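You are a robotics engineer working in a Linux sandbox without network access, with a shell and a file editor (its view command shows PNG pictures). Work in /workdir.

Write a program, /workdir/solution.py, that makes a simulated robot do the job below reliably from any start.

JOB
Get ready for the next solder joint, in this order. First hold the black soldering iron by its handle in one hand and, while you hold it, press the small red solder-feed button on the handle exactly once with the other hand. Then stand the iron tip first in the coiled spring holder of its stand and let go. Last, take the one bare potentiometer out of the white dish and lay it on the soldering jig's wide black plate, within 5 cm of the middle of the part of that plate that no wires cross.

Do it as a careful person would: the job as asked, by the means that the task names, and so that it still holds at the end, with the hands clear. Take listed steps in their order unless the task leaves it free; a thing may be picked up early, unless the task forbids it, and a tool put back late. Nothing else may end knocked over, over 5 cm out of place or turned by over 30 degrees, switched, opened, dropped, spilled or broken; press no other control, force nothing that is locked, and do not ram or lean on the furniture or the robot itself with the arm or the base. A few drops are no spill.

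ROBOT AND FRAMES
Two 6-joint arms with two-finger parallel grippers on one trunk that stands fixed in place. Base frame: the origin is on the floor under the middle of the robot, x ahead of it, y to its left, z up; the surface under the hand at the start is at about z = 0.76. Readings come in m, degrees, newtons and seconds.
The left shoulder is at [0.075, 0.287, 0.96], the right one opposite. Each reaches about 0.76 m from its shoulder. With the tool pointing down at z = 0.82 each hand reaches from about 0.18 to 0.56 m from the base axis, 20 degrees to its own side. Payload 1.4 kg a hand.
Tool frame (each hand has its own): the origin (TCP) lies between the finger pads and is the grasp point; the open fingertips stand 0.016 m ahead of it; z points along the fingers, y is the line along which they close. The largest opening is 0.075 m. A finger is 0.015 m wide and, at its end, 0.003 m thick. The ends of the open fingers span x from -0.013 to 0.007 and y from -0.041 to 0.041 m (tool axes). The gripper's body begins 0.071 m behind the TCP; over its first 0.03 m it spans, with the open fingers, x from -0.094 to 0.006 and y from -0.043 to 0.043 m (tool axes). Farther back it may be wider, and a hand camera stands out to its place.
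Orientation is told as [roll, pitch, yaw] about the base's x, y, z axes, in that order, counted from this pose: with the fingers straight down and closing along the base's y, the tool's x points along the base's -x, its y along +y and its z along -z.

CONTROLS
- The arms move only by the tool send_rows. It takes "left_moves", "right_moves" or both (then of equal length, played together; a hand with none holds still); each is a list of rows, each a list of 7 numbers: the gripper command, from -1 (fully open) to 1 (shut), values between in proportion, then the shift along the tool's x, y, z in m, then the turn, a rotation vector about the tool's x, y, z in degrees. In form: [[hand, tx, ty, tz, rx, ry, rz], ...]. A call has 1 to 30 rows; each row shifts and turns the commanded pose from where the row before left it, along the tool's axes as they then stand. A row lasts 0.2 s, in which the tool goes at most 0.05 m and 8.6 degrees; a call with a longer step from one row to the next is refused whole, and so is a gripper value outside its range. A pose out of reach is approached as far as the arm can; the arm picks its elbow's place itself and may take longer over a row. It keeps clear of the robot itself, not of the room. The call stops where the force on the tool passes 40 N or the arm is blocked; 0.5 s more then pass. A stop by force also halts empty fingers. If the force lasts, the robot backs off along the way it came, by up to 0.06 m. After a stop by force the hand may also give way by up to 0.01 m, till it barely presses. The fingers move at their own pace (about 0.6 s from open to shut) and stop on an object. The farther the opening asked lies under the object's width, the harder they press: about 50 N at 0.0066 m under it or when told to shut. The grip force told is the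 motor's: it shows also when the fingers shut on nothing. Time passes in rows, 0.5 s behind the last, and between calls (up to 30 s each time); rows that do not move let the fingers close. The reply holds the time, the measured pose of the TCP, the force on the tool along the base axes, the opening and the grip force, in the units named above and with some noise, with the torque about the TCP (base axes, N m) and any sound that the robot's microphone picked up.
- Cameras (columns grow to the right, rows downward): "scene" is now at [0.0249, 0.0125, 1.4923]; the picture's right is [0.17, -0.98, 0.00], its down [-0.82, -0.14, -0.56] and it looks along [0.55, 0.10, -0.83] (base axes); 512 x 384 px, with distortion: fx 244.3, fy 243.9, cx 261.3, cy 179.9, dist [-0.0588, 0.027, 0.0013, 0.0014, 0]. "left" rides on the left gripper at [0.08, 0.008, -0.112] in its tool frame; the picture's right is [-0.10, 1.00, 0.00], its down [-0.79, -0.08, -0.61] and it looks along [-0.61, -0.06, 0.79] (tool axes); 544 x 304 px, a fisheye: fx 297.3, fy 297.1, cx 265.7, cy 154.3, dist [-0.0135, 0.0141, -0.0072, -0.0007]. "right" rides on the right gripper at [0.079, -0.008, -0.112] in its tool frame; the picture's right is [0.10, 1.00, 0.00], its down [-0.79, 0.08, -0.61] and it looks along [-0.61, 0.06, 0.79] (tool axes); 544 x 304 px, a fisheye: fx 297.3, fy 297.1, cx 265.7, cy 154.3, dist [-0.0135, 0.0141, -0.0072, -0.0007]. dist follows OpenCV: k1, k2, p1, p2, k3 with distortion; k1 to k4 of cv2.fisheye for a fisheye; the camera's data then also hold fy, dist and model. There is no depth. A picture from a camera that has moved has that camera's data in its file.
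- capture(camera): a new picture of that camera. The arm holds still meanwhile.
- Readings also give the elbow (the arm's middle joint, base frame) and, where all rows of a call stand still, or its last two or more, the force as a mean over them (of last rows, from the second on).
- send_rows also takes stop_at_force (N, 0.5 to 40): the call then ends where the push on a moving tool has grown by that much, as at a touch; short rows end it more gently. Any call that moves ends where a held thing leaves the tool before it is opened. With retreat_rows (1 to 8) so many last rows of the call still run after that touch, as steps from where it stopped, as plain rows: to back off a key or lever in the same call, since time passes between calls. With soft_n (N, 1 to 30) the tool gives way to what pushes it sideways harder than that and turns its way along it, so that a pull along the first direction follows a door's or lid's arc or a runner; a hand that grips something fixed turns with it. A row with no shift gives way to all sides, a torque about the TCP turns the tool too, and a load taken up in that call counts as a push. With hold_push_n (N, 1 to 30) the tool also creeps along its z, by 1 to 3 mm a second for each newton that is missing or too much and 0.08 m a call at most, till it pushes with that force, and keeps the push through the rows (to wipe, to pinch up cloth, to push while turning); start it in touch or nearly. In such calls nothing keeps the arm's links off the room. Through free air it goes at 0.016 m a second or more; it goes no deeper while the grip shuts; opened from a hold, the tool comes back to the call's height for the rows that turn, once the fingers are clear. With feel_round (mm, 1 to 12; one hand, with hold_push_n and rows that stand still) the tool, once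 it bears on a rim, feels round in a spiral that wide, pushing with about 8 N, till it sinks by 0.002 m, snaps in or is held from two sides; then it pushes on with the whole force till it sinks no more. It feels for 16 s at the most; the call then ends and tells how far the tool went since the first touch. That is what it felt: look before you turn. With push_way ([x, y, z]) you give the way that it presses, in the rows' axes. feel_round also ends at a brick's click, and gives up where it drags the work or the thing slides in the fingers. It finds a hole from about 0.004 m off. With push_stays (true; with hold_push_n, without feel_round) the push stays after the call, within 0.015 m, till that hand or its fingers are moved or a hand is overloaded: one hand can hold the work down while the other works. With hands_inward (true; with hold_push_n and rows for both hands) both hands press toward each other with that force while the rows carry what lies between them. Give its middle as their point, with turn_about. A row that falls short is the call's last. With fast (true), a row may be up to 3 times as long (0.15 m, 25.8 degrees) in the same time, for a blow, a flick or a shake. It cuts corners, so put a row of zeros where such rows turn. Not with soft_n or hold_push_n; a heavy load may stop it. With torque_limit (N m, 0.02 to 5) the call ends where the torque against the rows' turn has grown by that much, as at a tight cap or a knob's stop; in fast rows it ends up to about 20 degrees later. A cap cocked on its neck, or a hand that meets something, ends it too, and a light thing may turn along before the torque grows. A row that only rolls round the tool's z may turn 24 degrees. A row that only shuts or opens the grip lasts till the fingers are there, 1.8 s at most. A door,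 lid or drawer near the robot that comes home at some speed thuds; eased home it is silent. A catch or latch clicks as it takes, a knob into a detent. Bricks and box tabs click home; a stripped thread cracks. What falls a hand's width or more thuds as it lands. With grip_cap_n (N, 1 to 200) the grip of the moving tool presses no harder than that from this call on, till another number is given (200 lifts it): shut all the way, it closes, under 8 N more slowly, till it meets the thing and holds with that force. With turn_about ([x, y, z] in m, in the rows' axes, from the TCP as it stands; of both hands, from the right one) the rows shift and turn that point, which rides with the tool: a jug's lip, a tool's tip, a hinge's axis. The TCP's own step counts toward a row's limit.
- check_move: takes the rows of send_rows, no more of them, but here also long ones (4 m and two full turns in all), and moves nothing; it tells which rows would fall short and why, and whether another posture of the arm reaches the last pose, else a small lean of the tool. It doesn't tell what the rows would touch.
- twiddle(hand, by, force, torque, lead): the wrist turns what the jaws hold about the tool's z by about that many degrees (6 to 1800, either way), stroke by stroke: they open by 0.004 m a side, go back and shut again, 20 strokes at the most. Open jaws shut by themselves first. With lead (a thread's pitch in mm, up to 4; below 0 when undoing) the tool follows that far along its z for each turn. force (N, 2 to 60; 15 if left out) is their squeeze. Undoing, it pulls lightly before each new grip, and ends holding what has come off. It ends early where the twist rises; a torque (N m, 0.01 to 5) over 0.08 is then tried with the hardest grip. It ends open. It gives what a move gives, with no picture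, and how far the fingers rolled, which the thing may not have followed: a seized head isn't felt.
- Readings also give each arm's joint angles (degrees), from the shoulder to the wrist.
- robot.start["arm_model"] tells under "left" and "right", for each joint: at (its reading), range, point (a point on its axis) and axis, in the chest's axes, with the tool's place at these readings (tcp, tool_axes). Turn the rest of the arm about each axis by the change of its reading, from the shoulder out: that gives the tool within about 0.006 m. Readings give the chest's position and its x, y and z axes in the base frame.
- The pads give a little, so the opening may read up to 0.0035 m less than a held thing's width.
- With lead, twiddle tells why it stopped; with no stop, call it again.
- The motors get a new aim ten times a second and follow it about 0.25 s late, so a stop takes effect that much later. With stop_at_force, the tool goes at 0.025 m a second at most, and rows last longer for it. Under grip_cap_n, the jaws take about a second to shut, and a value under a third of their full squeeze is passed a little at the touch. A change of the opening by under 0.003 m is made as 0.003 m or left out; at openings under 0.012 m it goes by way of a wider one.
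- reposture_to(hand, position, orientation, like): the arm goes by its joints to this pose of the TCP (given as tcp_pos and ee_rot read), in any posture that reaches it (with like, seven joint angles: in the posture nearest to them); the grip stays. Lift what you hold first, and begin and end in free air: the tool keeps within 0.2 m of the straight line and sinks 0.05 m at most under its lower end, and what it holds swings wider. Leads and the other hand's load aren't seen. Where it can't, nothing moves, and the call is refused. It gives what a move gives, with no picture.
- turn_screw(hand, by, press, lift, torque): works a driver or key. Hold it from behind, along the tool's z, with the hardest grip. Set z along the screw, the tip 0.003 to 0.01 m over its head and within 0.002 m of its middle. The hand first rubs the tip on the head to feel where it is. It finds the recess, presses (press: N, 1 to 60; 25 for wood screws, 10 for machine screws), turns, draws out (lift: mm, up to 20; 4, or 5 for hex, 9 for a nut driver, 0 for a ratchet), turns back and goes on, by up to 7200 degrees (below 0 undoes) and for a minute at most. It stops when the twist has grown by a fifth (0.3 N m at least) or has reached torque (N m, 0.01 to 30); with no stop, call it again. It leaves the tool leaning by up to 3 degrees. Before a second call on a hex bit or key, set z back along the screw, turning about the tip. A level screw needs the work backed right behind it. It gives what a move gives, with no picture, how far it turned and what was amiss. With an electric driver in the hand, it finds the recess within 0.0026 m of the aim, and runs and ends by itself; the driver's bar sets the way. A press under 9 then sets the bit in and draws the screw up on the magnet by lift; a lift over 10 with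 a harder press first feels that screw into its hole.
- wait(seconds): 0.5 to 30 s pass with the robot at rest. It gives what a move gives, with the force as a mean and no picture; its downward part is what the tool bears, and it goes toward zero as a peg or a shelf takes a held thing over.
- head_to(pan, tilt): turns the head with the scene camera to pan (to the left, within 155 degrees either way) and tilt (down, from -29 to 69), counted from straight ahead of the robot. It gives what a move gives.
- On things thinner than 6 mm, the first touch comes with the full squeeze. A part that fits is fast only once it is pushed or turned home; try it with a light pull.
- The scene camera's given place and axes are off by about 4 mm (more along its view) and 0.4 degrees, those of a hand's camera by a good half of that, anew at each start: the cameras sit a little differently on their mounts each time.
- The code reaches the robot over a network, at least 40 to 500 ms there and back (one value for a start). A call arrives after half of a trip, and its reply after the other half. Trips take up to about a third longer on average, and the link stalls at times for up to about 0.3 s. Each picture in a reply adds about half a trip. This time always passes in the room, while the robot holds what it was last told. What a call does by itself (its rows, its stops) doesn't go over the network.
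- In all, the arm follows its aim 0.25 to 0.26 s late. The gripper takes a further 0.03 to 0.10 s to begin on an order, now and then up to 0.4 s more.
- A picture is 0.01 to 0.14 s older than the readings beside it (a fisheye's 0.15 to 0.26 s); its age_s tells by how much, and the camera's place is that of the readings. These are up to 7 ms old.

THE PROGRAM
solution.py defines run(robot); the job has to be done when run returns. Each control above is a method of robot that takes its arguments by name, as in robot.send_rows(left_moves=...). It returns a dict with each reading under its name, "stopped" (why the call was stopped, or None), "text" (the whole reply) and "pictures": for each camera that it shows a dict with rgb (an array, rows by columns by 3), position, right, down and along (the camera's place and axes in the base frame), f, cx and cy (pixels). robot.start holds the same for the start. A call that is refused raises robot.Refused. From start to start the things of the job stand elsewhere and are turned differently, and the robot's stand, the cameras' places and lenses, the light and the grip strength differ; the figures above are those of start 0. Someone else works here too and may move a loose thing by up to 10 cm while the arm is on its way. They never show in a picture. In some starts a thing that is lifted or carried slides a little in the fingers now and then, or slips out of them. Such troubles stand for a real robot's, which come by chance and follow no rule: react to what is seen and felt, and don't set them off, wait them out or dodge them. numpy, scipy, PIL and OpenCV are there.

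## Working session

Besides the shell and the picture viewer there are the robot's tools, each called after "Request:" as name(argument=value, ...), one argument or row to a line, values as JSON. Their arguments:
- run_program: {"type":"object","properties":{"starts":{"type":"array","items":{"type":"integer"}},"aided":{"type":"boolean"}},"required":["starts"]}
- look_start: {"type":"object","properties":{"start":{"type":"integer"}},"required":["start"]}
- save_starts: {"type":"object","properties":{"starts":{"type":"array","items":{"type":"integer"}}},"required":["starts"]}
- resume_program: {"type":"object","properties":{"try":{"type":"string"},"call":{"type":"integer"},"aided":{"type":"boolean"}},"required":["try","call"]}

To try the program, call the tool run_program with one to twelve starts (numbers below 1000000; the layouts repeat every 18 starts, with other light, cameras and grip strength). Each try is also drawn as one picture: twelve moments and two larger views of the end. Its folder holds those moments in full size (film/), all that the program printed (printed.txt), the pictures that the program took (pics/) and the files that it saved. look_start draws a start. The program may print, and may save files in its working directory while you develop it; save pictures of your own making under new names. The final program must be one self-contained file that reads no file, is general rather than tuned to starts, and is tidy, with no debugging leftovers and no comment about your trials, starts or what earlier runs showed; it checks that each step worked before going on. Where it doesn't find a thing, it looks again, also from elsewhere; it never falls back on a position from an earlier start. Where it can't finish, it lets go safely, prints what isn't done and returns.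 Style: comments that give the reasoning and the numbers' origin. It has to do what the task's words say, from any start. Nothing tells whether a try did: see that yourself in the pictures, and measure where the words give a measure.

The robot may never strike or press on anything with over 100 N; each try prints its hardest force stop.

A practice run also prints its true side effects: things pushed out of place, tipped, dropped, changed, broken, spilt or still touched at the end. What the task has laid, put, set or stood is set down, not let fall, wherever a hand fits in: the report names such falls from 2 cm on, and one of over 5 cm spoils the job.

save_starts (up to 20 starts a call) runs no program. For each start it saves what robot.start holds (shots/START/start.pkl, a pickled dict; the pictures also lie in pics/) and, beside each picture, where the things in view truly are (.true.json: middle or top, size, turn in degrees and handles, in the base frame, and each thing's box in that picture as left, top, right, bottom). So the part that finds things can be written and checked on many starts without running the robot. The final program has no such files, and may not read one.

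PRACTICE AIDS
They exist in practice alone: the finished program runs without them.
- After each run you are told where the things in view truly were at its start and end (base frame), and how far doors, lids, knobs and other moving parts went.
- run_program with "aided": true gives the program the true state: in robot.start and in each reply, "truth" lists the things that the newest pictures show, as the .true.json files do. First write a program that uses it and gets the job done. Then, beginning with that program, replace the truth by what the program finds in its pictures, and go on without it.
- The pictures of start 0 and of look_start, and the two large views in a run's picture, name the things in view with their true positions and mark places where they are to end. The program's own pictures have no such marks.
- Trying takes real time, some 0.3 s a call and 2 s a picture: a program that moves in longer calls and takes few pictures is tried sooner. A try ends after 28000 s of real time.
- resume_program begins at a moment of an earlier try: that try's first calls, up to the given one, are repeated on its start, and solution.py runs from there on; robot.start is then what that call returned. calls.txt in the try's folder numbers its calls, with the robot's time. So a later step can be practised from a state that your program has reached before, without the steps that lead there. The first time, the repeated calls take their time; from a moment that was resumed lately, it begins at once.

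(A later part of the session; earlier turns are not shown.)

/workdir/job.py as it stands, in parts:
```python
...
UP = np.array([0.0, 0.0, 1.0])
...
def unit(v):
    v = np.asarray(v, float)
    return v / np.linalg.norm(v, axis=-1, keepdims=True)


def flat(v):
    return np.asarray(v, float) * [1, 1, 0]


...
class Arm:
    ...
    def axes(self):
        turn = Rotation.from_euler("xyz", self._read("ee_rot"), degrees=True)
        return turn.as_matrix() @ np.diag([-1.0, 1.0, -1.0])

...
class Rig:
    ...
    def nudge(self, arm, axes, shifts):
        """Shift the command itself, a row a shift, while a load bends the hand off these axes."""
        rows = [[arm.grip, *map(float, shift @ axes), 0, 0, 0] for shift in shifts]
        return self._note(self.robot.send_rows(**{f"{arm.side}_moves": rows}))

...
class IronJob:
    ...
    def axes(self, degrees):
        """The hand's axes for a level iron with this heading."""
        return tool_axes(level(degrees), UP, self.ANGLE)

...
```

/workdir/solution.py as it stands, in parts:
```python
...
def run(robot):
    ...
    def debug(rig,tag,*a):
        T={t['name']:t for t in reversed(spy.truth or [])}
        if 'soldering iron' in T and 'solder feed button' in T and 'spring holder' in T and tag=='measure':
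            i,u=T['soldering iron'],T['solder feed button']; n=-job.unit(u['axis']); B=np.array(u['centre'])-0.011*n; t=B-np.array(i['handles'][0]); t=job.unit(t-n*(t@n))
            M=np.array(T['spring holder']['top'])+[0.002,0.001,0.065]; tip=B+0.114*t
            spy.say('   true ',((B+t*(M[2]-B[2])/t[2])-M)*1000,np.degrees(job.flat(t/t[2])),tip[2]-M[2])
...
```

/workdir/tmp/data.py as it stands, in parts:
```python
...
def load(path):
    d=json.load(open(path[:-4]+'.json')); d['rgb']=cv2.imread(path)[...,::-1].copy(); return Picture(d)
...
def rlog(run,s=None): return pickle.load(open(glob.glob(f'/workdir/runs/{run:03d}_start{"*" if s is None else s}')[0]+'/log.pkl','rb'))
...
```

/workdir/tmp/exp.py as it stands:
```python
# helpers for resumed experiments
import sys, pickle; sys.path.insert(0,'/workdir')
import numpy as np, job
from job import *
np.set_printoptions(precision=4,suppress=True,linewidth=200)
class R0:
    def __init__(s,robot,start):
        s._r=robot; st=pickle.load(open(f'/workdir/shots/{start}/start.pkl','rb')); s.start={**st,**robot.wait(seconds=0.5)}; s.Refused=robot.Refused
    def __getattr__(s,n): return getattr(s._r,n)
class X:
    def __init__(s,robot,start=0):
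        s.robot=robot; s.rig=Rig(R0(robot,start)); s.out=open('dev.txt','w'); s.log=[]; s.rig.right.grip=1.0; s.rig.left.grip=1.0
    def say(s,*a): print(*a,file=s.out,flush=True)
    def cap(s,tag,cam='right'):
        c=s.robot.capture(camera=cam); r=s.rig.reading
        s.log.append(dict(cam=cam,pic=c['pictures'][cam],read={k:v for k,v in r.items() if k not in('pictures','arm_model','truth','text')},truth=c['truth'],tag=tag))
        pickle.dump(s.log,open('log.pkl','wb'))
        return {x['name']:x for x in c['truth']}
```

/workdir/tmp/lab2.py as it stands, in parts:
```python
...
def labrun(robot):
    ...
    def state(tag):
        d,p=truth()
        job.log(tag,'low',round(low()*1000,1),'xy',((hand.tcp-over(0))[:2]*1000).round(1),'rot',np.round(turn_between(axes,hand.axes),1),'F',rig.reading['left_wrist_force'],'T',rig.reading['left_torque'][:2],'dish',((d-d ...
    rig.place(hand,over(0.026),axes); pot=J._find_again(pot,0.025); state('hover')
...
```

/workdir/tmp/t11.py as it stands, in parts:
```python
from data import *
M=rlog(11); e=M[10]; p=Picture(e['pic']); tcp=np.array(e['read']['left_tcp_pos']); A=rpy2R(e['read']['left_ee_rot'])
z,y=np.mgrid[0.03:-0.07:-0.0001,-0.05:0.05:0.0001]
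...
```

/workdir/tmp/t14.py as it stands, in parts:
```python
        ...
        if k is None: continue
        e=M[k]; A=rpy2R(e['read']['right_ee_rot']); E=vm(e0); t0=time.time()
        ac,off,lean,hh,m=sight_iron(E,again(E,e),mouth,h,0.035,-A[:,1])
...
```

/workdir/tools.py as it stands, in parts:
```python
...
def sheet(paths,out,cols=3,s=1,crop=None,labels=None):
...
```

View /workdir/runs/022_start47/film.png

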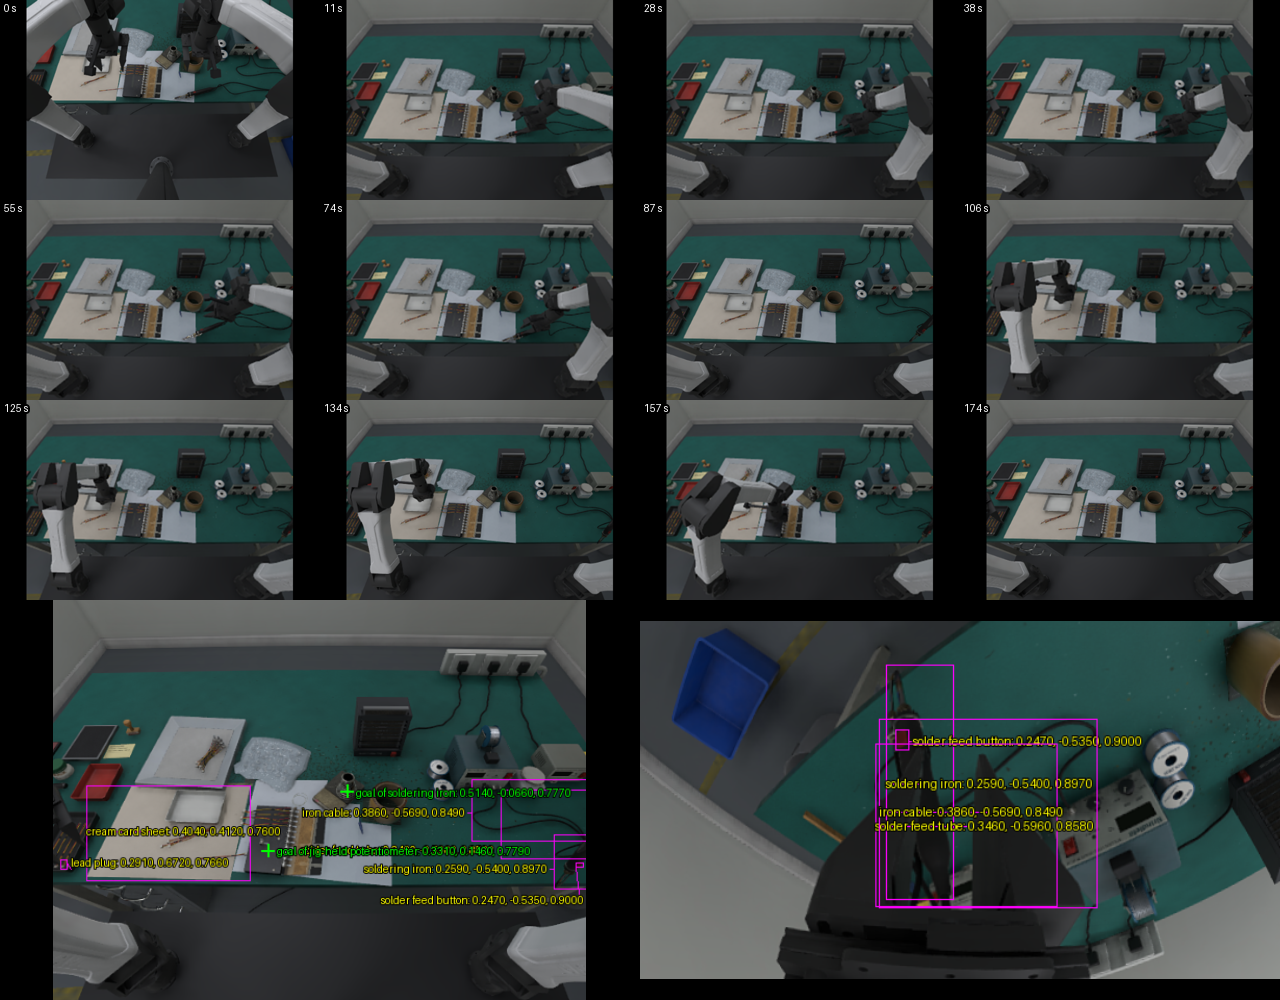

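View /workdir/tmp/a.png

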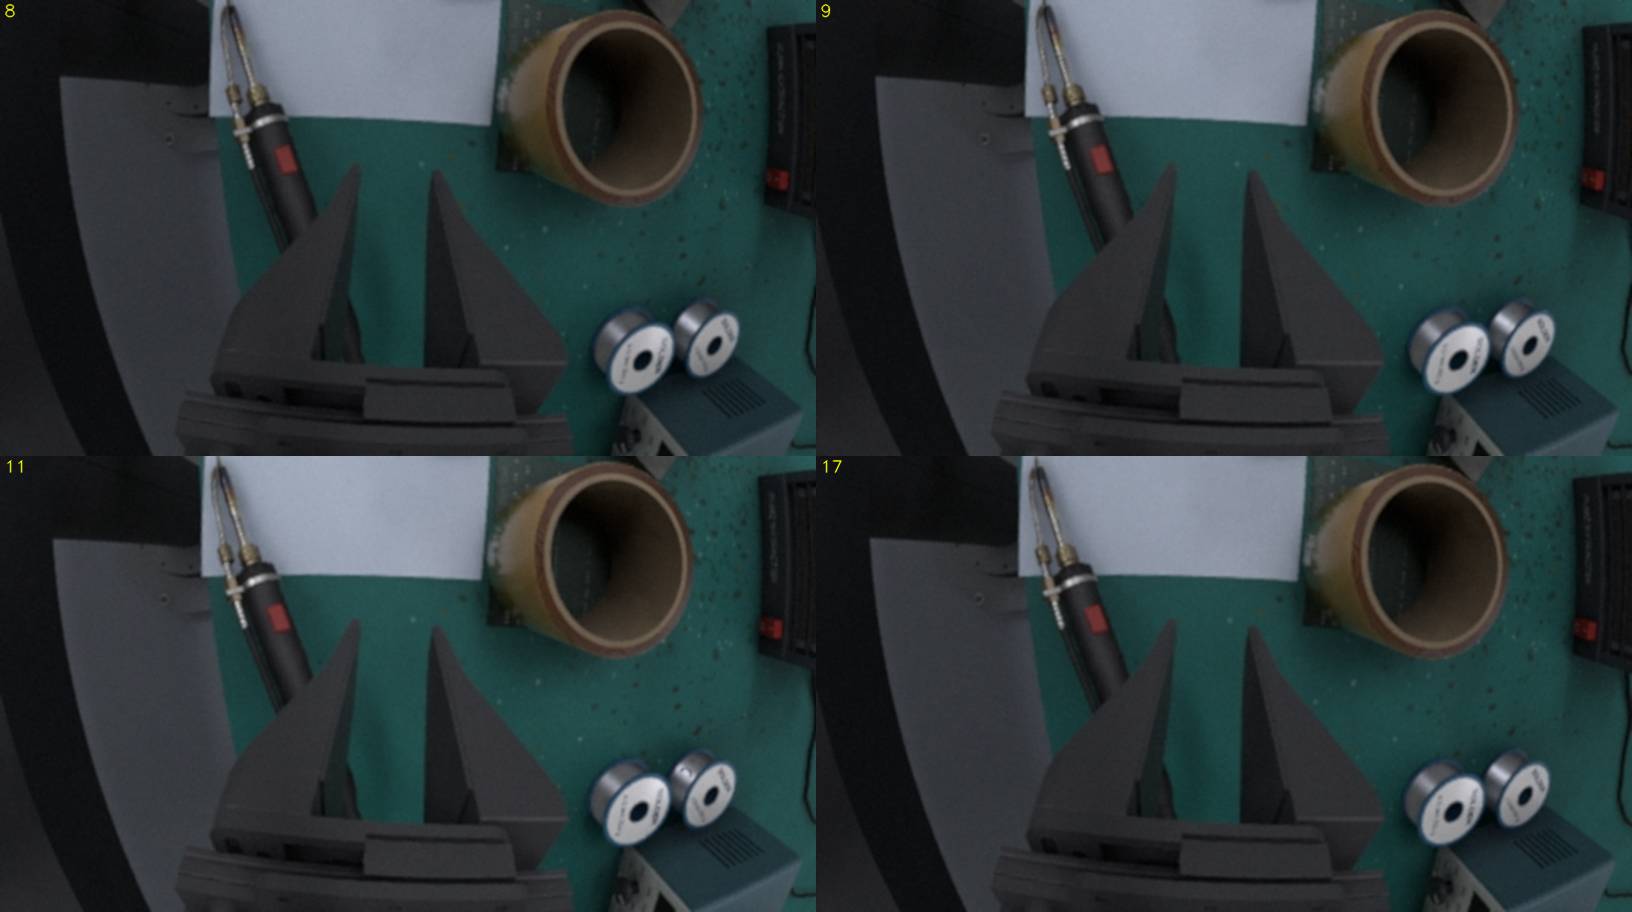

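```bash
cd /workdir/tmp; ls ../runs/022_start47/pics | head -30; cat > t1.py <<'E'
from data import *
import glob
f=sorted(glob.glob('/workdir/runs/022_start47/film/*.png'))
ims=[cv2.imread(x)[...,::-1] for x in f]
print(ims[0].shape)
h,w=ims[0].shape[:2]
c=[im[int(h*.3):int(h*.8),int(w*.5):] for im in (ims[3],ims[4],ims[5],ims[6])]
sheet(c,'/workdir/tmp/a.png',2,3 if w<600 else 2,None,['38','55','74','87'])
E
python t1.py; sed -n 30,75p ../runs/022_start47/calls.txt | tr '\n' ';'
```

```text
000_left.json
000_left.png
000_right.json
000_right.png
000_scene.json
000_scene.png
003_scene.json
003_scene.png
004_scene.json
004_scene.png
006_right.json
006_right.png
009_right.json
009_right.png
011_right.json
011_right.png
013_right.json
013_right.png
036_right.json
036_right.png
038_right.json
038_right.png
045_right.json
045_right.png
047_right.json
047_right.png
049_right.json
049_right.png
052_right.json
052_right.png
(400, 640, 3)
30 36.0 s send_rows;31 36.3 s capture;32 37.8 s wait;33 38.1 s capture;34 40.1 s send_rows;35 41.8 s send_rows;36 42.8 s send_rows;37 44.5 s send_rows;38 44.8 s capture;39 46.3 s wait;40 46.6 s capture;41 47.9 s send_rows;42 48.2 s capture;43 49.8 s wait;44 50.1 s capture;45 51.4 s send_rows;46 51.7 s capture;47 53.2 s wait;48 53.6 s capture;49 54.8 s send_rows;50 55.1 s capture;51 56.6 s wait;52 57.0 s capture;53 58.2 s send_rows;54 58.5 s capture;55 60.0 s wait;56 60.4 s capture;57 62.2 s send_rows;58 68.3 s send_rows;59 69.3 s send_rows;60 70.4 s send_rows;61 71.4 s send_rows;62 72.5 s send_rows;63 73.5 s send_rows;64 74.6 s send_rows;65 75.6 s send_rows;66 76.7 s send_rows;67 77.8 s send_rows;68 78.8 s send_rows;69 79.9 s send_rows;70 80.9 s send_rows;71 82.6 s send_rows;72 83.8 s send_rows;73 86.7 s send_rows;74 87.0 s capture;75 93.7 s send_rows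;
```

View /workdir/tmp/a.png

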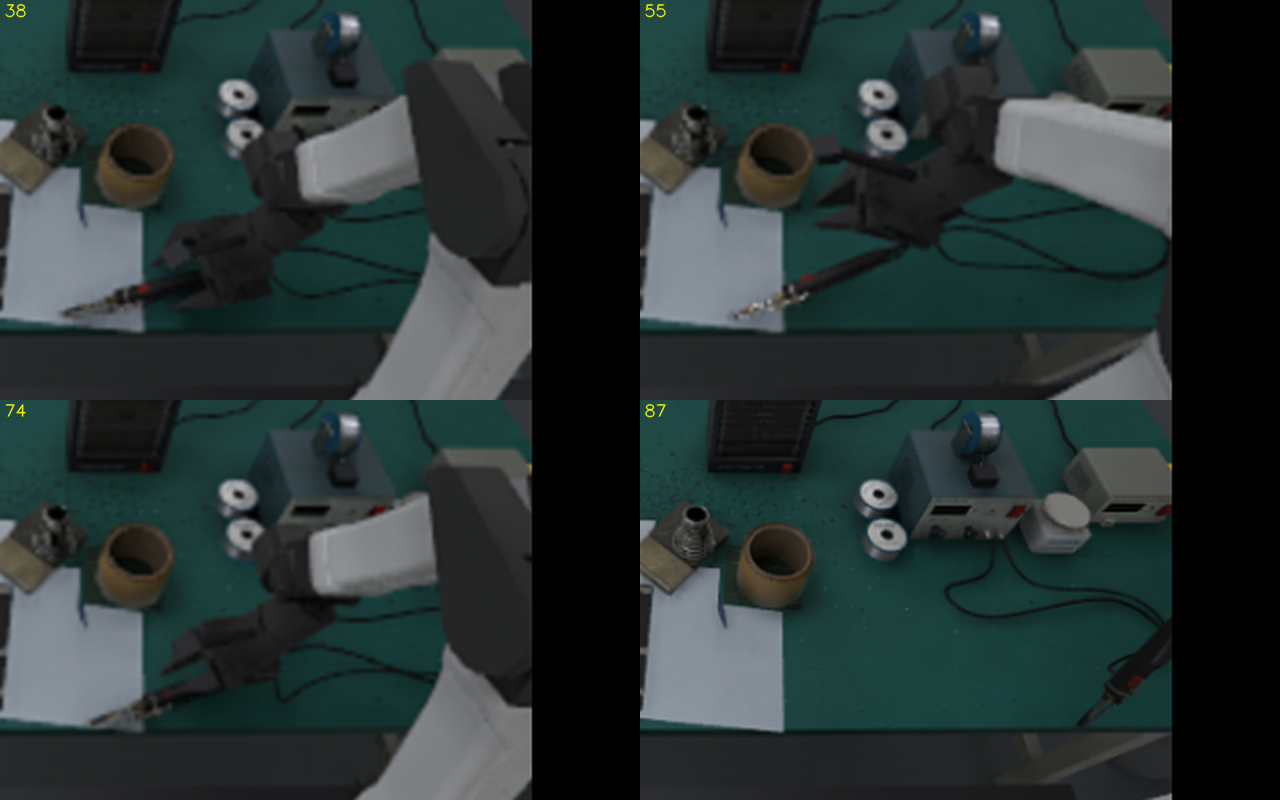

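```bash
cd /workdir; cat tmp/lab.py; ./v 18 'clicks|variant|A |B |C ' | cut -c1-170 | head -150
```

```text
# press lab: appended to the wrapper
from job import *
class Lab(IronJob):
    def _stroke(self, button, side, axes):
        rig, presser = self.rig, self.rig.left
        down=0.15*side-UP; ahead=axes[:,0]
        job.log('joints',presser.joints,self.hand.joints)
        for off in (0,0.004,-0.004):
            for kind in 'ABCDE':
                b=button+off*ahead
                rig.move(presser, b + 0.045 * UP - axes @ FLANK, axes, 0.012)
                rig.place(presser, b + 0.024 * UP - axes @ FLANK, axes)
                self.check_hold()
                clear = (presser.tcp + presser.axes @ FLANK - b)[2] - 0.005
                D=clear+0.03; z0=self.hand.tcp; l0=presser.tcp
                steps={'A':[D/17]*17,'B':[D/8]*8,'C':[D/3]*3,'D':[(clear+0.002)/7]*7+[0,0.028],'E':[(clear+0.002)/7]*7+[0.014]*2}[kind]
                c0=rig.clicks
                rig.nudge(presser,axes,[d*down for d in steps]); c1=rig.clicks
                z1=self.hand.tcp; l1=presser.tcp
                r=rig.robot.capture(camera='right'); now=[t['now'] for t in r['truth'] if t['name']=='solder feed button']
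                rig.nudge(presser,axes,[-D*down/3]*3+[0.01*UP]); c2=rig.clicks
                job.log('stroke',kind,off,'clicks',c1-c0,c2-c1,now,'right moved',((z1-z0)*1000).round(1),'left',((l1-l0)*1000).round(1),round(clear*1000))
        self.presses=1
    def stand(self): self.give_up()
job.IronJob=Lab
== /workdir/runs/018_start19
[c57 p22 t55.9] stroke A 0 clicks 1 0 [0.002] right moved [ 0.7 -1.1 -0.4] left [ -1.3  -1.3 -19.5] 16
[c63 p23 t64.1] stroke B 0 clicks 1 0 [0.002] right moved [ 0.9 -1.1 -0.4] left [ -1.9  -0.6 -22.5] 18
[c69 p24 t71.2] stroke C 0 clicks 3 0 [0.0019] right moved [ 0.9 -1.2 -0.6] left [ -2.4  -0.6 -25.5] 21
[c75 p25 t79.7] stroke D 0 clicks 1 0 [0.0018] right moved [ 1.  -1.4 -0.5] left [ -1.9  -0.5 -23. ] 18
[c81 p26 t88.0] stroke E 0 clicks 1 0 [0.0019] right moved [ 1.3 -1.1  0.2] left [ -2.4  -0.4 -21.3] 17
[c87 p27 t97.8] stroke A 0.004 clicks 1 0 [0.002] right moved [ 0.9 -1.4 -0.5] left [ -2.4  -1.1 -25.6] 21
[c93 p28 t105.7] stroke B 0.004 clicks 1 0 [0.002] right moved [ 0.5 -0.4 -0.5] left [ -1.9  -0.7 -23.1] 19
[c99 p29 t113.0] stroke C 0.004 clicks 3 0 [0.0019] right moved [ 0.5 -1.  -0.4] left [ -2.2  -0.4 -23.5] 19
[c105 p30 t121.4] stroke D 0.004 clicks 2 0 [0.002] right moved [ 0.5 -1.4 -0.5] left [ -2.4  -0.8 -22.5] 18
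[c111 p31 t129.8] stroke E 0.004 clicks 1 0 [0.002] right moved [ 1.4 -1.2 -0.7] left [ -2.7  -1.3 -23.5] 18
[c117 p32 t139.7] stroke A -0.004 clicks 1 0 [0.002] right moved [ 0.3 -0.9 -0.4] left [ -1.   -0.6 -20.4] 16
[c123 p33 t147.8] stroke B -0.004 clicks 1 0 [0.002] right moved [ 0.8 -1.2 -0.7] left [ -1.6  -0.1 -21.9] 18
[c129 p34 t155.1] stroke C -0.004 clicks 2 0 [0.002] right moved [ 1.3 -0.8 -0.2] left [ -1.8  -0.8 -17.2] 14
[c135 p35 t163.3] stroke D -0.004 clicks 1 0 [0.0017] right moved [ 1.2 -1.4 -0.7] left [ -1.6  -0.6 -21.5] 18
[c141 p36 t171.5] stroke E -0.004 clicks 1 0 [0.0019] right moved [ 1.4 -1.4 -0.6] left [ -2.7  -0.3 -26.5] 23
== /workdir/runs/018_start20
[c52 p20 t68.0] stroke A 0 clicks 1 0 [0.0016] right moved [ 0.1 -1.7 -1.5] left [ -1.   -1.4 -20.2] 14
[c58 p21 t78.1] stroke B 0 clicks 1 0 [0.0018] right moved [ 0.4 -1.  -0.3] left [ -1.9  -0.4 -23.4] 16
[c64 p22 t86.7] stroke C 0 clicks 4 0 [0.001] right moved [-0.3 -1.7 -1.4] left [ -1.9   0.5 -32.6] 24
[c70 p23 t96.5] stroke D 0 clicks 2 0 [0.0015] right moved [ 0.6 -1.  -0.7] left [ -1.7   0.2 -24.3] 16
[c76 p24 t106.4] stroke E 0 clicks 1 0 [0.0018] right moved [ 1.5 -1.6 -0.6] left [ -1.2  -0.2 -30. ] 21
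[c82 p25 t118.0] stroke A 0.004 clicks 1 0 [0.002] right moved [ 0.7 -0.7 -0.4] left [ -2.6   0.6 -26.9] 18
[c88 p26 t128.2] stroke B 0.004 clicks 1 0 [0.002] right moved [ 0.8 -0.7 -0.3] left [ -3.   -0.3 -25.9] 17
[c94 p27 t137.2] stroke C 0.004 clicks 4 0 [0.0017] right moved [ 0.3 -0.7 -0.7] left [ -1.8   0.4 -26.4] 18
[c100 p28 t147.2] stroke D 0.004 clicks 1 0 [0.0017] right moved [ 0.5 -1.  -0.5] left [ -3.2   0.  -26. ] 17
[c106 p29 t157.6] stroke E 0.004 clicks 3 0 [0.002] right moved [ 0.4 -0.8 -0.7] left [ -3.5   0.4 -28. ] 19
[c112 p30 t169.2] stroke A -0.004 clicks 1 0 [0.002] right moved [ 0.1 -0.9 -0.3] left [ -2.4   1.2 -27.9] 19
[c118 p31 t179.3] stroke B -0.004 clicks 1 0 [0.0017] right moved [ 0.9 -0.6 -0.2] left [ -2.4  -0.2 -28. ] 20
[c124 p32 t188.1] stroke C -0.004 clicks 1 0 [0.002] right moved [ 1.4 -1.4 -0.5] left [ -1.3   1.2 -28.2] 19
[c130 p33 t198.5] stroke D -0.004 clicks 1 1 [0.0011] right moved [ 0.4 -0.8 -0.4] left [ -1.5  -0.3 -23.6] 16
[c136 p34 t208.4] stroke E -0.004 clicks 1 0 [0.0019] right moved [ 1.6 -1.5 -0.5] left [ -2.   -0.1 -28.3] 19
== /workdir/runs/018_start22
[c66 p28 t61.5] stroke A 0 clicks 1 0 [0.002] right moved [ 0.5 -2.1 -1.4] left [ -1.7  -2.1 -25. ] 21
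[c72 p29 t69.4] stroke B 0 clicks 1 0 [0.002] right moved [ 1.3 -1.5 -0.8] left [ -1.8  -1.4 -28.5] 24
[c78 p30 t76.4] stroke C 0 clicks 1 0 [0.002] right moved [ 1.4 -1.4 -0.9] left [ -0.6  -1.6 -20. ] 15
[c84 p31 t84.9] stroke D 0 clicks 1 0 [0.002] right moved [ 0.9 -1.  -0.5] left [ -1.6  -1.8 -20. ] 16
[c90 p32 t93.3] stroke E 0 clicks 1 0 [0.002] right moved [ 0.9 -0.7 -0.7] left [ -1.8  -1.7 -24.8] 21
[c96 p33 t103.2] stroke A 0.004 clicks 1 0 [0.002] right moved [ 0.8 -1.1 -0.8] left [ -1.1  -1.3 -21.4] 17
[c102 p34 t111.4] stroke B 0.004 clicks 1 0 [0.002] right moved [ 1.  -1.2 -1. ] left [ -0.7  -1.3 -18.9] 14
[c108 p35 t118.7] stroke C 0.004 clicks 1 0 [0.002] right moved [ 1.5 -1.4 -1.1] left [ -0.3  -2.  -24.4] 20
[c114 p36 t127.0] stroke D 0.004 clicks 1 0 [0.0016] right moved [ 0.7 -0.9 -0.7] left [ -1.   -0.5 -19.8] 16
[c120 p37 t135.4] stroke E 0.004 clicks 1 0 [0.002] right moved [ 1.2 -1.3 -0.8] left [ -0.6  -1.9 -20.8] 17
[c126 p38 t145.6] stroke A -0.004 clicks 1 0 [0.002] right moved [ 1.  -0.8 -0.5] left [ -1.2  -1.8 -19.2] 16
[c132 p39 t153.6] stroke B -0.004 clicks 1 0 [0.002] right moved [ 1.2 -1.9 -1.2] left [ -1.3  -2.3 -20.5] 17
[c138 p40 t161.0] stroke C -0.004 clicks 2 0 [0.002] right moved [ 1.  -1.4 -0.5] left [ -1.2  -2.2 -19.3] 16
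[c144 p41 t169.8] stroke D -0.004 clicks 1 0 [0.002] right moved [ 1.  -1.4 -0.8] left [ -0.5  -2.  -20. ] 17
[c150 p42 t178.1] stroke E -0.004 clicks 1 0 [0.002] right moved [ 0.9 -1.4 -0.3] left [ -1.8  -1.  -25.1] 22
== /workdir/runs/018_start23
[c44 p16 t50.3] stroke A 0 clicks 1 0 [0.002] right moved [ 1.2 -0.9 -0.4] left [ -2.3  -0.3 -25. ] 19
[c50 p17 t59.0] stroke B 0 clicks 1 0 [0.002] right moved [ 1.4 -0.8 -0.2] left [ -2.1  -0.2 -25.7] 19
[c56 p18 t66.1] stroke C 0 clicks 3 0 [0.0019] right moved [ 0.9 -0.5 -0.5] left [ -2.9  -0.3 -30.6] 24
[c62 p19 t74.6] stroke D 0 clicks 2 0 [0.002] right moved [ 1.4 -0.8 -0.5] left [ -1.7  -0.1 -24.1] 18
[c68 p20 t83.6] stroke E 0 clicks 4 0 [0.002] right moved [ 0.7 -0.6 -0.2] left [ -2.8  -0.4 -22.7] 16
[c74 p21 t93.5] stroke A 0.004 clicks 1 0 [0.002] right moved [ 0.6 -0.3  0.2] left [ -2.3   0.5 -27.6] 21
[c80 p22 t102.0] stroke B 0.004 clicks 3 0 [0.002] right moved [ 0.8 -0.1  0.2] left [ -3.2  -1.  -24. ] 18
[c86 p23 t109.6] stroke C 0.004 clicks 3 0 [0.0018] right moved [ 1.5 -0.7 -0.4] left [ -2.2   0.2 -23.9] 17
[c92 p24 t118.1] stroke D 0.004 clicks 2 0 [0.0015] right moved [ 0.6 -0.5 -0.5] left [ -2.7  -0.2 -25.9] 20
[c98 p25 t126.3] stroke E 0.004 clicks 1 0 [0.002] right moved [ 1.5 -0.9 -0.3] left [ -3.3   0.4 -28.8] 22
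[c104 p26 t136.4] stroke A -0.004 clicks 1 0 [0.002] right moved [ 0.5 -0.5 -0.2] left [ -2.6  -0.1 -30.3] 24
[c110 p27 t144.7] stroke B -0.004 clicks 1 0 [0.002] right moved [ 1.3 -0.2 -0.2] left [ -1.1   0.7 -24. ] 18
[c116 p28 t152.2] stroke C -0.004 clicks 1 0 [0.002] right moved [ 1.3 -0.7 -0.5] left [ -2.1   0.9 -22.8] 17
[c122 p29 t160.5] stroke D -0.004 clicks 1 0 [0.0013] right moved [ 1.  -0.4  0. ] left [ -3.4   1.2 -27.2] 22
[c128 p30 t168.8] stroke E -0.004 clicks 1 0 [0.002] right moved [ 1.7 -0.9  0.2] left [ -1.2   1.4 -26.9] 21
== /workdir/runs/018_start24
[c43 p16 t50.6] stroke A 0 clicks 1 0 [0.002] right moved [ 0.9 -1.4 -1. ] left [ -2.1  -1.6 -23.2] 16
[c49 p17 t58.9] stroke B 0 clicks 1 0 [0.002] right moved [ 1.2 -0.7 -0.1] left [ -3.2  -0.4 -29.6] 22
[c55 p18 t66.3] stroke C 0 clicks 1 0 [0.002] right moved [ 1.4 -0.8 -0.5] left [ -2.8   0.3 -26.8] 19
[c61 p19 t75.0] stroke D 0 clicks 2 0 [0.0017] right moved [ 0.9 -1.  -0.7] left [ -3.6  -1.1 -19.8] 13
[c67 p20 t83.7] stroke E 0 clicks 1 0 [0.002] right moved [ 1.8 -1.  -0.6] left [ -1.    0.3 -25.4] 18
[c73 p21 t93.3] stroke A 0.004 clicks 1 0 [0.002] right moved [ 1.4 -1.2 -0.3] left [ -3.1  -0.8 -34.2] 26
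[c79 p22 t100.9] stroke B 0.004 clicks 1 0 [0.002] right moved [ 1.3 -1.3 -0.5] left [ -2.9   0.4 -36.8] 29
[c85 p23 t108.2] stroke C 0.004 clicks 3 0 [0.0017] right moved [ 1.8 -1.4 -0.8] left [ -2.5  -0.3 -24.3] 16
[c91 p24 t116.8] stroke D 0.004 clicks 1 0 [0.002] right moved [ 1.1 -0.7 -0.3] left [ -3.4   0.4 -26.6] 18
[c97 p25 t125.2] stroke E 0.004 clicks 1 0 [0.002] right moved [ 1.9 -0.7 -0.3] left [ -1.8   0.9 -32. ] 24
[c103 p26 t135.0] stroke A -0.004 clicks 1 0 [0.002] right moved [ 0.9 -0.7 -0.6] left [ -3.    2.  -30.3] 22
[c109 p27 t143.0] stroke B -0.004 clicks 1 0 [0.002] right moved [ 0.8 -0.4 -0.1] left [ -3.4  -0.3 -28.7] 20
[c115 p28 t149.8] stroke C -0.004 clicks 1 0 [0.002] right moved [ 1.  -0.8 -0.1] left [ -4.3  -0.1 -33.5] 25
[c121 p29 t158.1] stroke D -0.004 clicks 1 0 [0.002] right moved [ 1.5 -1.3 -0.8] left [ -1.1   0.4 -27.3] 18
[c127 p30 t166.7] stroke E -0.004 clicks 1 0 [0.002] right moved [ 1.  -0.8 -0.4] left [ -3.1   1.  -25.8] 18
== /workdir/runs/018_start25
[c44 p16 t65.9] stroke A 0 clicks 1 0 [0.0019] right moved [ 1.1 -2.3 -1.7] left [ -1.5  -1.1 -25.9] 18
[c50 p17 t76.0] stroke B 0 clicks 1 0 [0.002] right moved [ 2.6 -2.5 -1.1] left [ -0.4  -0.4 -28.1] 18
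[c56 p18 t85.6] stroke C 0 clicks 3 0 [0.002] right moved [ 1.3 -1.6 -1.2] left [ -2.1  -1.2 -26.9] 17
[c62 p19 t96.1] stroke D 0 clicks 1 0 [0.002] right moved [ 0.9 -1.8 -1.1] left [ -3.9   0.6 -28.2] 18
[c68 p20 t106.4] stroke E 0 clicks 1 0 [0.002] right moved [ 2.3 -2.2 -1.1] left [ -0.1  -0.6 -29.7] 20
[c74 p21 t118.5] stroke A 0.004 clicks 1 0 [0.002] right moved [ 1.  -1.5 -0.8] left [ -1.1   0.3 -26.2] 17
[c80 p22 t128.9] stroke B 0.004 clicks 1 0 [0.002] right moved [ 1.7 -2.3 -1.3] left [ -2.9  -0.7 -29.1] 19
[c86 p23 t138.1] stroke C 0.004 clicks 4 0 [0.0015] right moved [ 1.8 -1.5 -1. ] left [ -2.1   1.4 -27.1] 18
[c92 p24 t148.6] stroke D 0.004 clicks 2 0 [0.0018] right moved [ 1.1 -1.8 -1.3] left [ -2.1  -0.5 -25.9] 16
[c98 p25 t158.9] stroke E 0.004 clicks 1 0 [0.002] right moved [ 2.  -1.6 -0.7] left [ -1.5  -0.6 -25.5] 17
[c104 p26 t171.2] stroke A -0.004 clicks 1 0 [0.002] right moved [ 0.8 -2.  -1.2] left [ -2.5   0.2 -27.7] 18
[c110 p27 t181.4] stroke B -0.004 clicks 1 0 [0.002] right moved [ 1.7 -2.2 -1.4] left [ -2.5   0.5 -28.7] 20
[c116 p28 t190.5] stroke C -0.004 clicks 4 0 [0.002] right moved [ 1.  -1.9 -1.3] left [ -1.6  -1.2 -28. ] 19
[c122 p29 t200.6] stroke D -0.004 clicks 2 0 [0.0016] right moved [ 0.7 -1.3 -1. ] left [ -3.7   1.3 -26.7] 18
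[c128 p30 t211.1] stroke E -0.004 clicks 1 0 [0.002] right moved [ 2.2 -1.7 -0.8] left [ -2.3   0.6 -26.6] 18
== /workdir/runs/018_start26
[c65 p28 t65.3] stroke A 0 clicks 1 0 [0.002] right moved [ 0.5 -1.2 -0.6] left [ -2.3   0.5 -23.7] 19
[c71 p29 t73.9] stroke B 0 clicks 1 0 [0.002] right moved [ 1.  -1.  -0.5] left [ -0.8   0.8 -23.2] 18
[c77 p30 t81.1] stroke C 0 clicks 3 0 [0.002] right moved [ 0.3 -1.4 -0.7] left [ -1.7  -0.1 -32.9] 26
[c83 p31 t89.6] stroke D 0 clicks 2 0 [0.0013] right moved [ 0.5 -1.  -0.5] left [ -2.7   0.3 -28. ] 23
[c89 p32 t98.3] stroke E 0 clicks 1 0 [0.0018] right moved [ 1.  -1.1 -0.5] left [ -1.5   1.  -20. ] 14
[c95 p33 t108.9] stroke A 0.004 clicks 1 0 [0.0019] right moved [ 0.3 -0.5 -0.3] left [ -2.6  -0.1 -24.2] 18
[c101 p34 t117.6] stroke B 0.004 clicks 1 0 [0.002] right moved [ 0.7 -1.4 -0.7] left [ -2.2  -0.1 -23.5] 17
[c107 p35 t124.7] stroke C 0.004 clicks 2 0 [0.002] right moved [ 0.9 -1.7 -0.8] left [ -1.9  -0.3 -35.1] 28
[c113 p36 t133.5] stroke D 0.004 clicks 1 0 [0.002] right moved [ 0.5 -0.7 -0.5] left [ -2.    0.1 -20.9] 14
[c119 p37 t142.1] stroke E 0.004 clicks 1 0 [0.002] right moved [ 0.5 -0.5 -0.2] left [ -3.3   0.9 -28.6] 23
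[c125 p38 t152.6] stroke A -0.004 clicks 1 0 [0.002] right moved [ 0.2 -1.2 -0.7] left [ -2.4   0.6 -23.7] 18
[c131 p39 t161.1] stroke B -0.004 clicks 1 0 [0.002] right moved [ 1.  -1.1 -0.7] left [ -1.   -0.2 -28. ] 22
[c137 p40 t168.7] stroke C -0.004 clicks 1 0 [0.002] right moved [ 1.  -1.  -0.6] left [  0.   -0.2 -24.1] 19
[c143 p41 t177.7] stroke D -0.004 clicks 1 0 [0.0014] right moved [ 1.  -0.6  0. ] left [ -2.6  -0.8 -19.5] 15
[c149 p42 t186.5] stroke E -0.004 clicks 1 0 [0.002] right moved [ 0.8 -1.2 -0.5] left [ -2.4  -0.5 -24.3] 19
== /workdir/runs/018_start29
[c42 p16 t45.1] stroke A 0 clicks 1 0 [0.002] right moved [ 0.7 -3.3 -2. ] left [ -1.6  -4.4 -25.2] 17
[c48 p17 t52.7] stroke B 0 clicks 2 0 [0.002] right moved [ 1.6 -2.5 -1.5] left [ -2.7  -1.  -26.9] 18
[c54 p18 t59.1] stroke C 0 clicks 1 0 [0.002] right moved [ 0.9 -1.9 -1.5] left [ -2.2   0.  -27.6] 19
[c60 p19 t66.8] stroke D 0 clicks 1 0 [0.002] right moved [ 1.  -1.9 -1. ] left [ -3.    0.1 -26.8] 18
[c66 p20 t74.5] stroke E 0 clicks 1 0 [0.002] right moved [ 2.  -2.  -1.2] left [ -1.7   0.1 -28.1] 19
[c72 p21 t83.8] stroke A 0.004 clicks 1 0 [0.002] right moved [ 1.7 -1.7 -1. ] left [ -2.   -0.6 -26.9] 18
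[c78 p22 t91.3] stroke B 0.004 clicks 1 0 [0.002] right moved [ 1.2 -2.1 -1.3] left [ -2.7   0.5 -30.5] 21
[c84 p23 t97.6] stroke C 0.004 clicks 1 0 [0.002] right moved [ 1.  -2.1 -1.2] left [ -2.    0.  -28.1] 20
[c90 p24 t105.1] stroke D 0.004 clicks 1 0 [0.002] right moved [ 1.2 -1.4 -1.2] left [ -2.2  -2.1 -28.5] 20
[c96 p25 t113.0] stroke E 0.004 clicks 1 0 [0.002] right moved [ 1.9 -2.1 -1.5] left [ -2.9  -0.3 -26.7] 17
[c102 p26 t122.3] stroke A -0.004 clicks 1 0 [0.002] right moved [ 0.4 -1.9 -1.2] left [ -3.2  -0.5 -28.4] 19
[c108 p27 t130.0] stroke B -0.004 clicks 1 0 [0.002] right moved [ 1.9 -2.  -1.4] left [ -1.2  -0.9 -27.2] 18
[c114 p28 t136.5] stroke C -0.004 clicks 1 0 [0.002] right moved [ 1.5 -1.2 -0.8] left [ -2.4  -1.8 -25.2] 17
[c120 p29 t144.2] stroke D -0.004 clicks 1 0 [0.002] right moved [ 1.7 -2.1 -1.2] left [ -1.8  -0.1 -26.6] 18
[c126 p30 t151.9] stroke E -0.004 clicks 1 0 [0.002] right moved [ 0.6 -1.7 -1.3] left [ -2.7  -0.3 -27.6] 19
== /workdir/runs/018_start31
[c66 p28 t62.2] stroke A 0 clicks 1 0 [0.002] right moved [ 0.4 -1.8 -3.8] left [ -1.3  -2.2 -22.8] 20
[c72 p29 t69.9] stroke B 0 clicks 1 0 [0.002] right moved [ 1.8 -2.2 -1.3] left [ -1.8  -1.8 -27.3] 23
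[c78 p30 t77.0] stroke C 0 clicks 1 0 [0.002] right moved [ 1.5 -2.1 -1. ] left [ -0.8  -1.5 -22.9] 19
[c84 p31 t85.0] stroke D 0 clicks 1 0 [0.002] right moved [ 1.2 -2.1 -1.4] left [ -0.9  -1.6 -25.1] 21
[c90 p32 t93.4] stroke E 0 clicks 1 0 [0.002] right moved [ 1.5 -2.1 -1.1] left [ -0.8  -1.8 -21.2] 18
[c96 p33 t103.1] stroke A 0.004 clicks 1 0 [0.002] right moved [ 1.2 -2.  -1.1] left [ -1.1  -2.3 -19.5] 16
[c102 p34 t111.2] stroke B 0.004 clicks 1 0 [0.002] right moved [ 1.6 -2.  -1.1] left [ -1.5  -2.  -25.8] 23
[c108 p35 t118.1] stroke C 0.004 clicks 1 0 [0.002] right moved [ 0.8 -2.1 -1.2] left [ -2.2  -1.2 -22.2] 18
[c114 p36 t126.1] stroke D 0.004 clicks 1 0 [0.002] right moved [ 1.6 -2.2 -1.1] left [ -2.1  -3.4 -24.5] 21
[c120 p37 t134.6] stroke E 0.004 clicks 1 0 [0.002] right moved [ 1.3 -2.1 -1.4] left [ -2.6  -1.9 -21.9] 18
[c126 p38 t144.5] stroke A -0.004 clicks 1 0 [0.002] right moved [ 0.8 -2.2 -1.8] left [ -3.   -2.7 -26.6] 23
[c132 p39 t152.8] stroke B -0.004 clicks 1 0 [0.002] right moved [ 1.7 -1.8 -0.9] left [ -1.1  -2.5 -17.8] 15
[c138 p40 t160.0] stroke C -0.004 clicks 2 0 [0.002] right moved [ 0.4 -2.2 -1.6] left [ -2.3  -1.1 -25.1] 21
[c144 p41 t168.4] stroke D -0.004 clicks 1 0 [0.002] right moved [ 1.4 -1.9 -1.1] left [ -0.5  -2.7 -19.7] 17
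[c150 p42 t176.8] stroke E -0.004 clicks 1 0 [0.002] right moved [ 1.6 -1.9 -1.3] left [ -1.2  -1.4 -24. ] 21
== /workdir/runs/018_start32
[c72 p27 t77.5] stroke A 0 clicks 1 0 [0.002] right moved [ 1.  -3.4 -2.3] left [ -1.5  -2.5 -26.3] 21
[c78 p28 t85.2] stroke B 0 clicks 1 0 [0.002] right moved [ 1.2 -2.2 -1.5] left [ -1.8  -2.1 -30.4] 25
[c84 p29 t92.0] stroke C 0 clicks 3 0 [0.002] right moved [ 1.1 -2.  -1.5] left [ -2.3  -2.1 -28. ] 23
[c90 p30 t100.2] stroke D 0 clicks 1 0 [0.002] right moved [ 1.5 -1.6 -0.7] left [ -0.3  -1.  -21. ] 16
[c96 p31 t108.5] stroke E 0 clicks 1 0 [0.002] right moved [ 1.3 -2.3 -1.5] left [ -1.3  -0.1 -22.7] 17
```

```bash
cd /workdir; for d in runs/01[6-9]_start* runs/02[0-2]_start*; do echo -n "$(basename $d): "; grep -E '\] hover \[|clicks' $d/dev.txt | head -8 | sed -E 's/.*share ([0-9.e-]+).*/\1/; s/.*(clicks [0-9]+).*/\1/' | tr '\n' ' '; echo; done | grep clicks | cut -c1-120
cd tmp; cat > t1.py <<'E'
from data import *
M=rlog(22,41); N=rlog(22,44); O=rlog(22,37)
ims=[M[9],M[13],M[15],N[9],N[17],N[19],O[9],O[17],O[19]]
sheet([e['pic']['rgb'] for e in ims],'/workdir/tmp/a.png',3,1,None,['41','41','41','44','44','44','37','37','37'])
E
python t1.py
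```

```text
016_start0: 0.00531 0.5593 clicks 1 
016_start2: 0.2327 clicks 1 
016_start5: 0.1028 0.8877 0.1677 clicks 1 
017_start1: 0 0.4518 clicks 1 [c100 p41 t165.5] hover [0.4202 0.1862 0.773 ] 
017_start5: 0.112 0.9736 0.1367 clicks 2 [c121 p49 t136.5] hover [0.6229 0.2282 0.773 ] [c146 p59 t166.3] hover [0.5491 
017_start7: 0.3111 clicks 1 [c98 p37 t144.5] hover [0.5748 0.2781 0.773 ] 
018_start19: 0 0.5009 clicks 1 clicks 1 clicks 3 clicks 1 clicks 1 clicks 1 
018_start20: 0.02454 0.7822 clicks 1 clicks 1 clicks 4 clicks 2 clicks 1 clicks 1 
018_start22: 0.003503 0.003503 0.007005 0.4641 clicks 1 clicks 1 clicks 1 clicks 1 
018_start23: 0.1616 clicks 1 clicks 1 clicks 3 clicks 2 clicks 4 clicks 1 clicks 3 
018_start24: 0.3229 clicks 1 clicks 1 clicks 1 clicks 2 clicks 1 clicks 1 clicks 1 
018_start25: 0.7605 clicks 1 clicks 1 clicks 3 clicks 1 clicks 1 clicks 1 clicks 1 
018_start26: 0.001742 0.005226 0.8972 0.4164 clicks 1 clicks 1 clicks 3 clicks 2 
018_start29: 0.3004 clicks 1 clicks 2 clicks 1 clicks 1 clicks 1 clicks 1 clicks 1 
018_start31: 0 0 0 0.3744 clicks 1 clicks 1 clicks 1 clicks 1 
018_start32: 0.00744 0.1384 clicks 1 clicks 1 clicks 3 clicks 1 clicks 1 clicks 1 
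018_start35: 0 0.1956 clicks 1 clicks 1 clicks 1 clicks 2 clicks 1 clicks 1 
018_start5: 0.07856 1 0.2013 clicks 1 clicks 1 clicks 1 clicks 1 clicks 1 
022_start36: 0.003738 0.514 clicks 1 
022_start37: 0 0.6949 clicks 1 
022_start38: 0.07118 0.8681 clicks 1 
022_start39: 0.9897 0.1153 1 0.3133 clicks 1 
022_start40: 0 0 0 0.6111 clicks 1 
022_start41: 0.1788 clicks 2 
022_start43: 0.6655 clicks 1 
022_start44: 0 0.1559 clicks 3 
022_start49: 0.001808 0.003617 0.007233 0.8119 clicks 1 
022_start50: 0 0.08394 0.9361 0.1478 clicks 1 
022_start52: 0 0.02969 0.8406 clicks 1 
```

View /workdir/tmp/a.png

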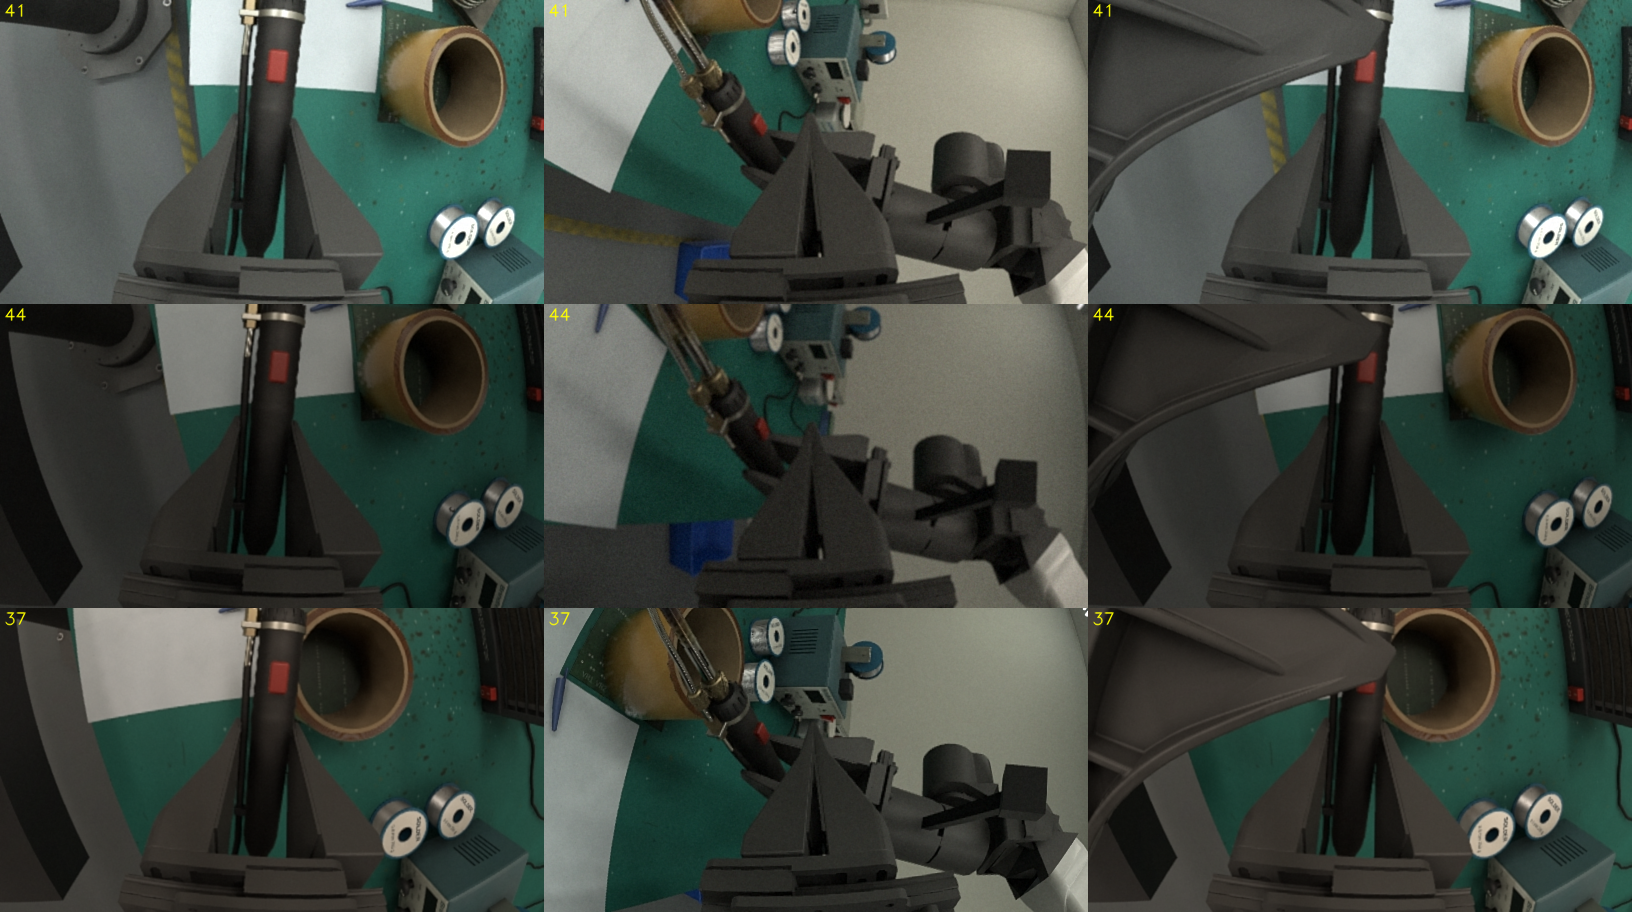

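```bash
cd /workdir; cat > tmp/exp_press.py <<'E'
import sys; sys.path.insert(0,'/workdir/tmp'); sys.path.insert(0,'/workdir')
from exp import *
import json,os
def run(robot):
    x=X(robot,0); rig=x.rig; L,R=rig.left,rig.right
    cfg=json.load(open('/workdir/tmp/cfg.json'))
    side=unit(flat(-L.axes[:,2])); axes=L.axes
    down=0.15*side-UP
    def rep(tag):
        T=x.cap(tag); b=T['solder feed button']; i=T['soldering iron']
        n=-unit(b['axis']); B=np.array(b['centre']); t=unit(B-0.011*n-np.array(i['handles'][0]))
        x.say(tag,'clicks',rig.clicks,'now',b['now'],'B',B,'n',n.round(3),'L',L.tcp,np.array(rig.reading['left_ee_rot']),rig.reading['left_wrist_force'],'R',R.tcp,np.array(rig.reading['right_ee_rot']))
    rep('start')
    for steps in cfg['calls']:
        rig.nudge(L,axes,[d*0.001*down for d in steps]); rep(str(round(sum(steps),1)))
E
cp tmp/exp_press.py solution.py; python - <<'E'
import json
json.dump(dict(calls=[[2]*7]+[[2,2]]*10+[[-2,-2]]*6+[[2,2]]*3),open('/workdir/tmp/cfg.json','w'))
E
```

```text
(no output)
```

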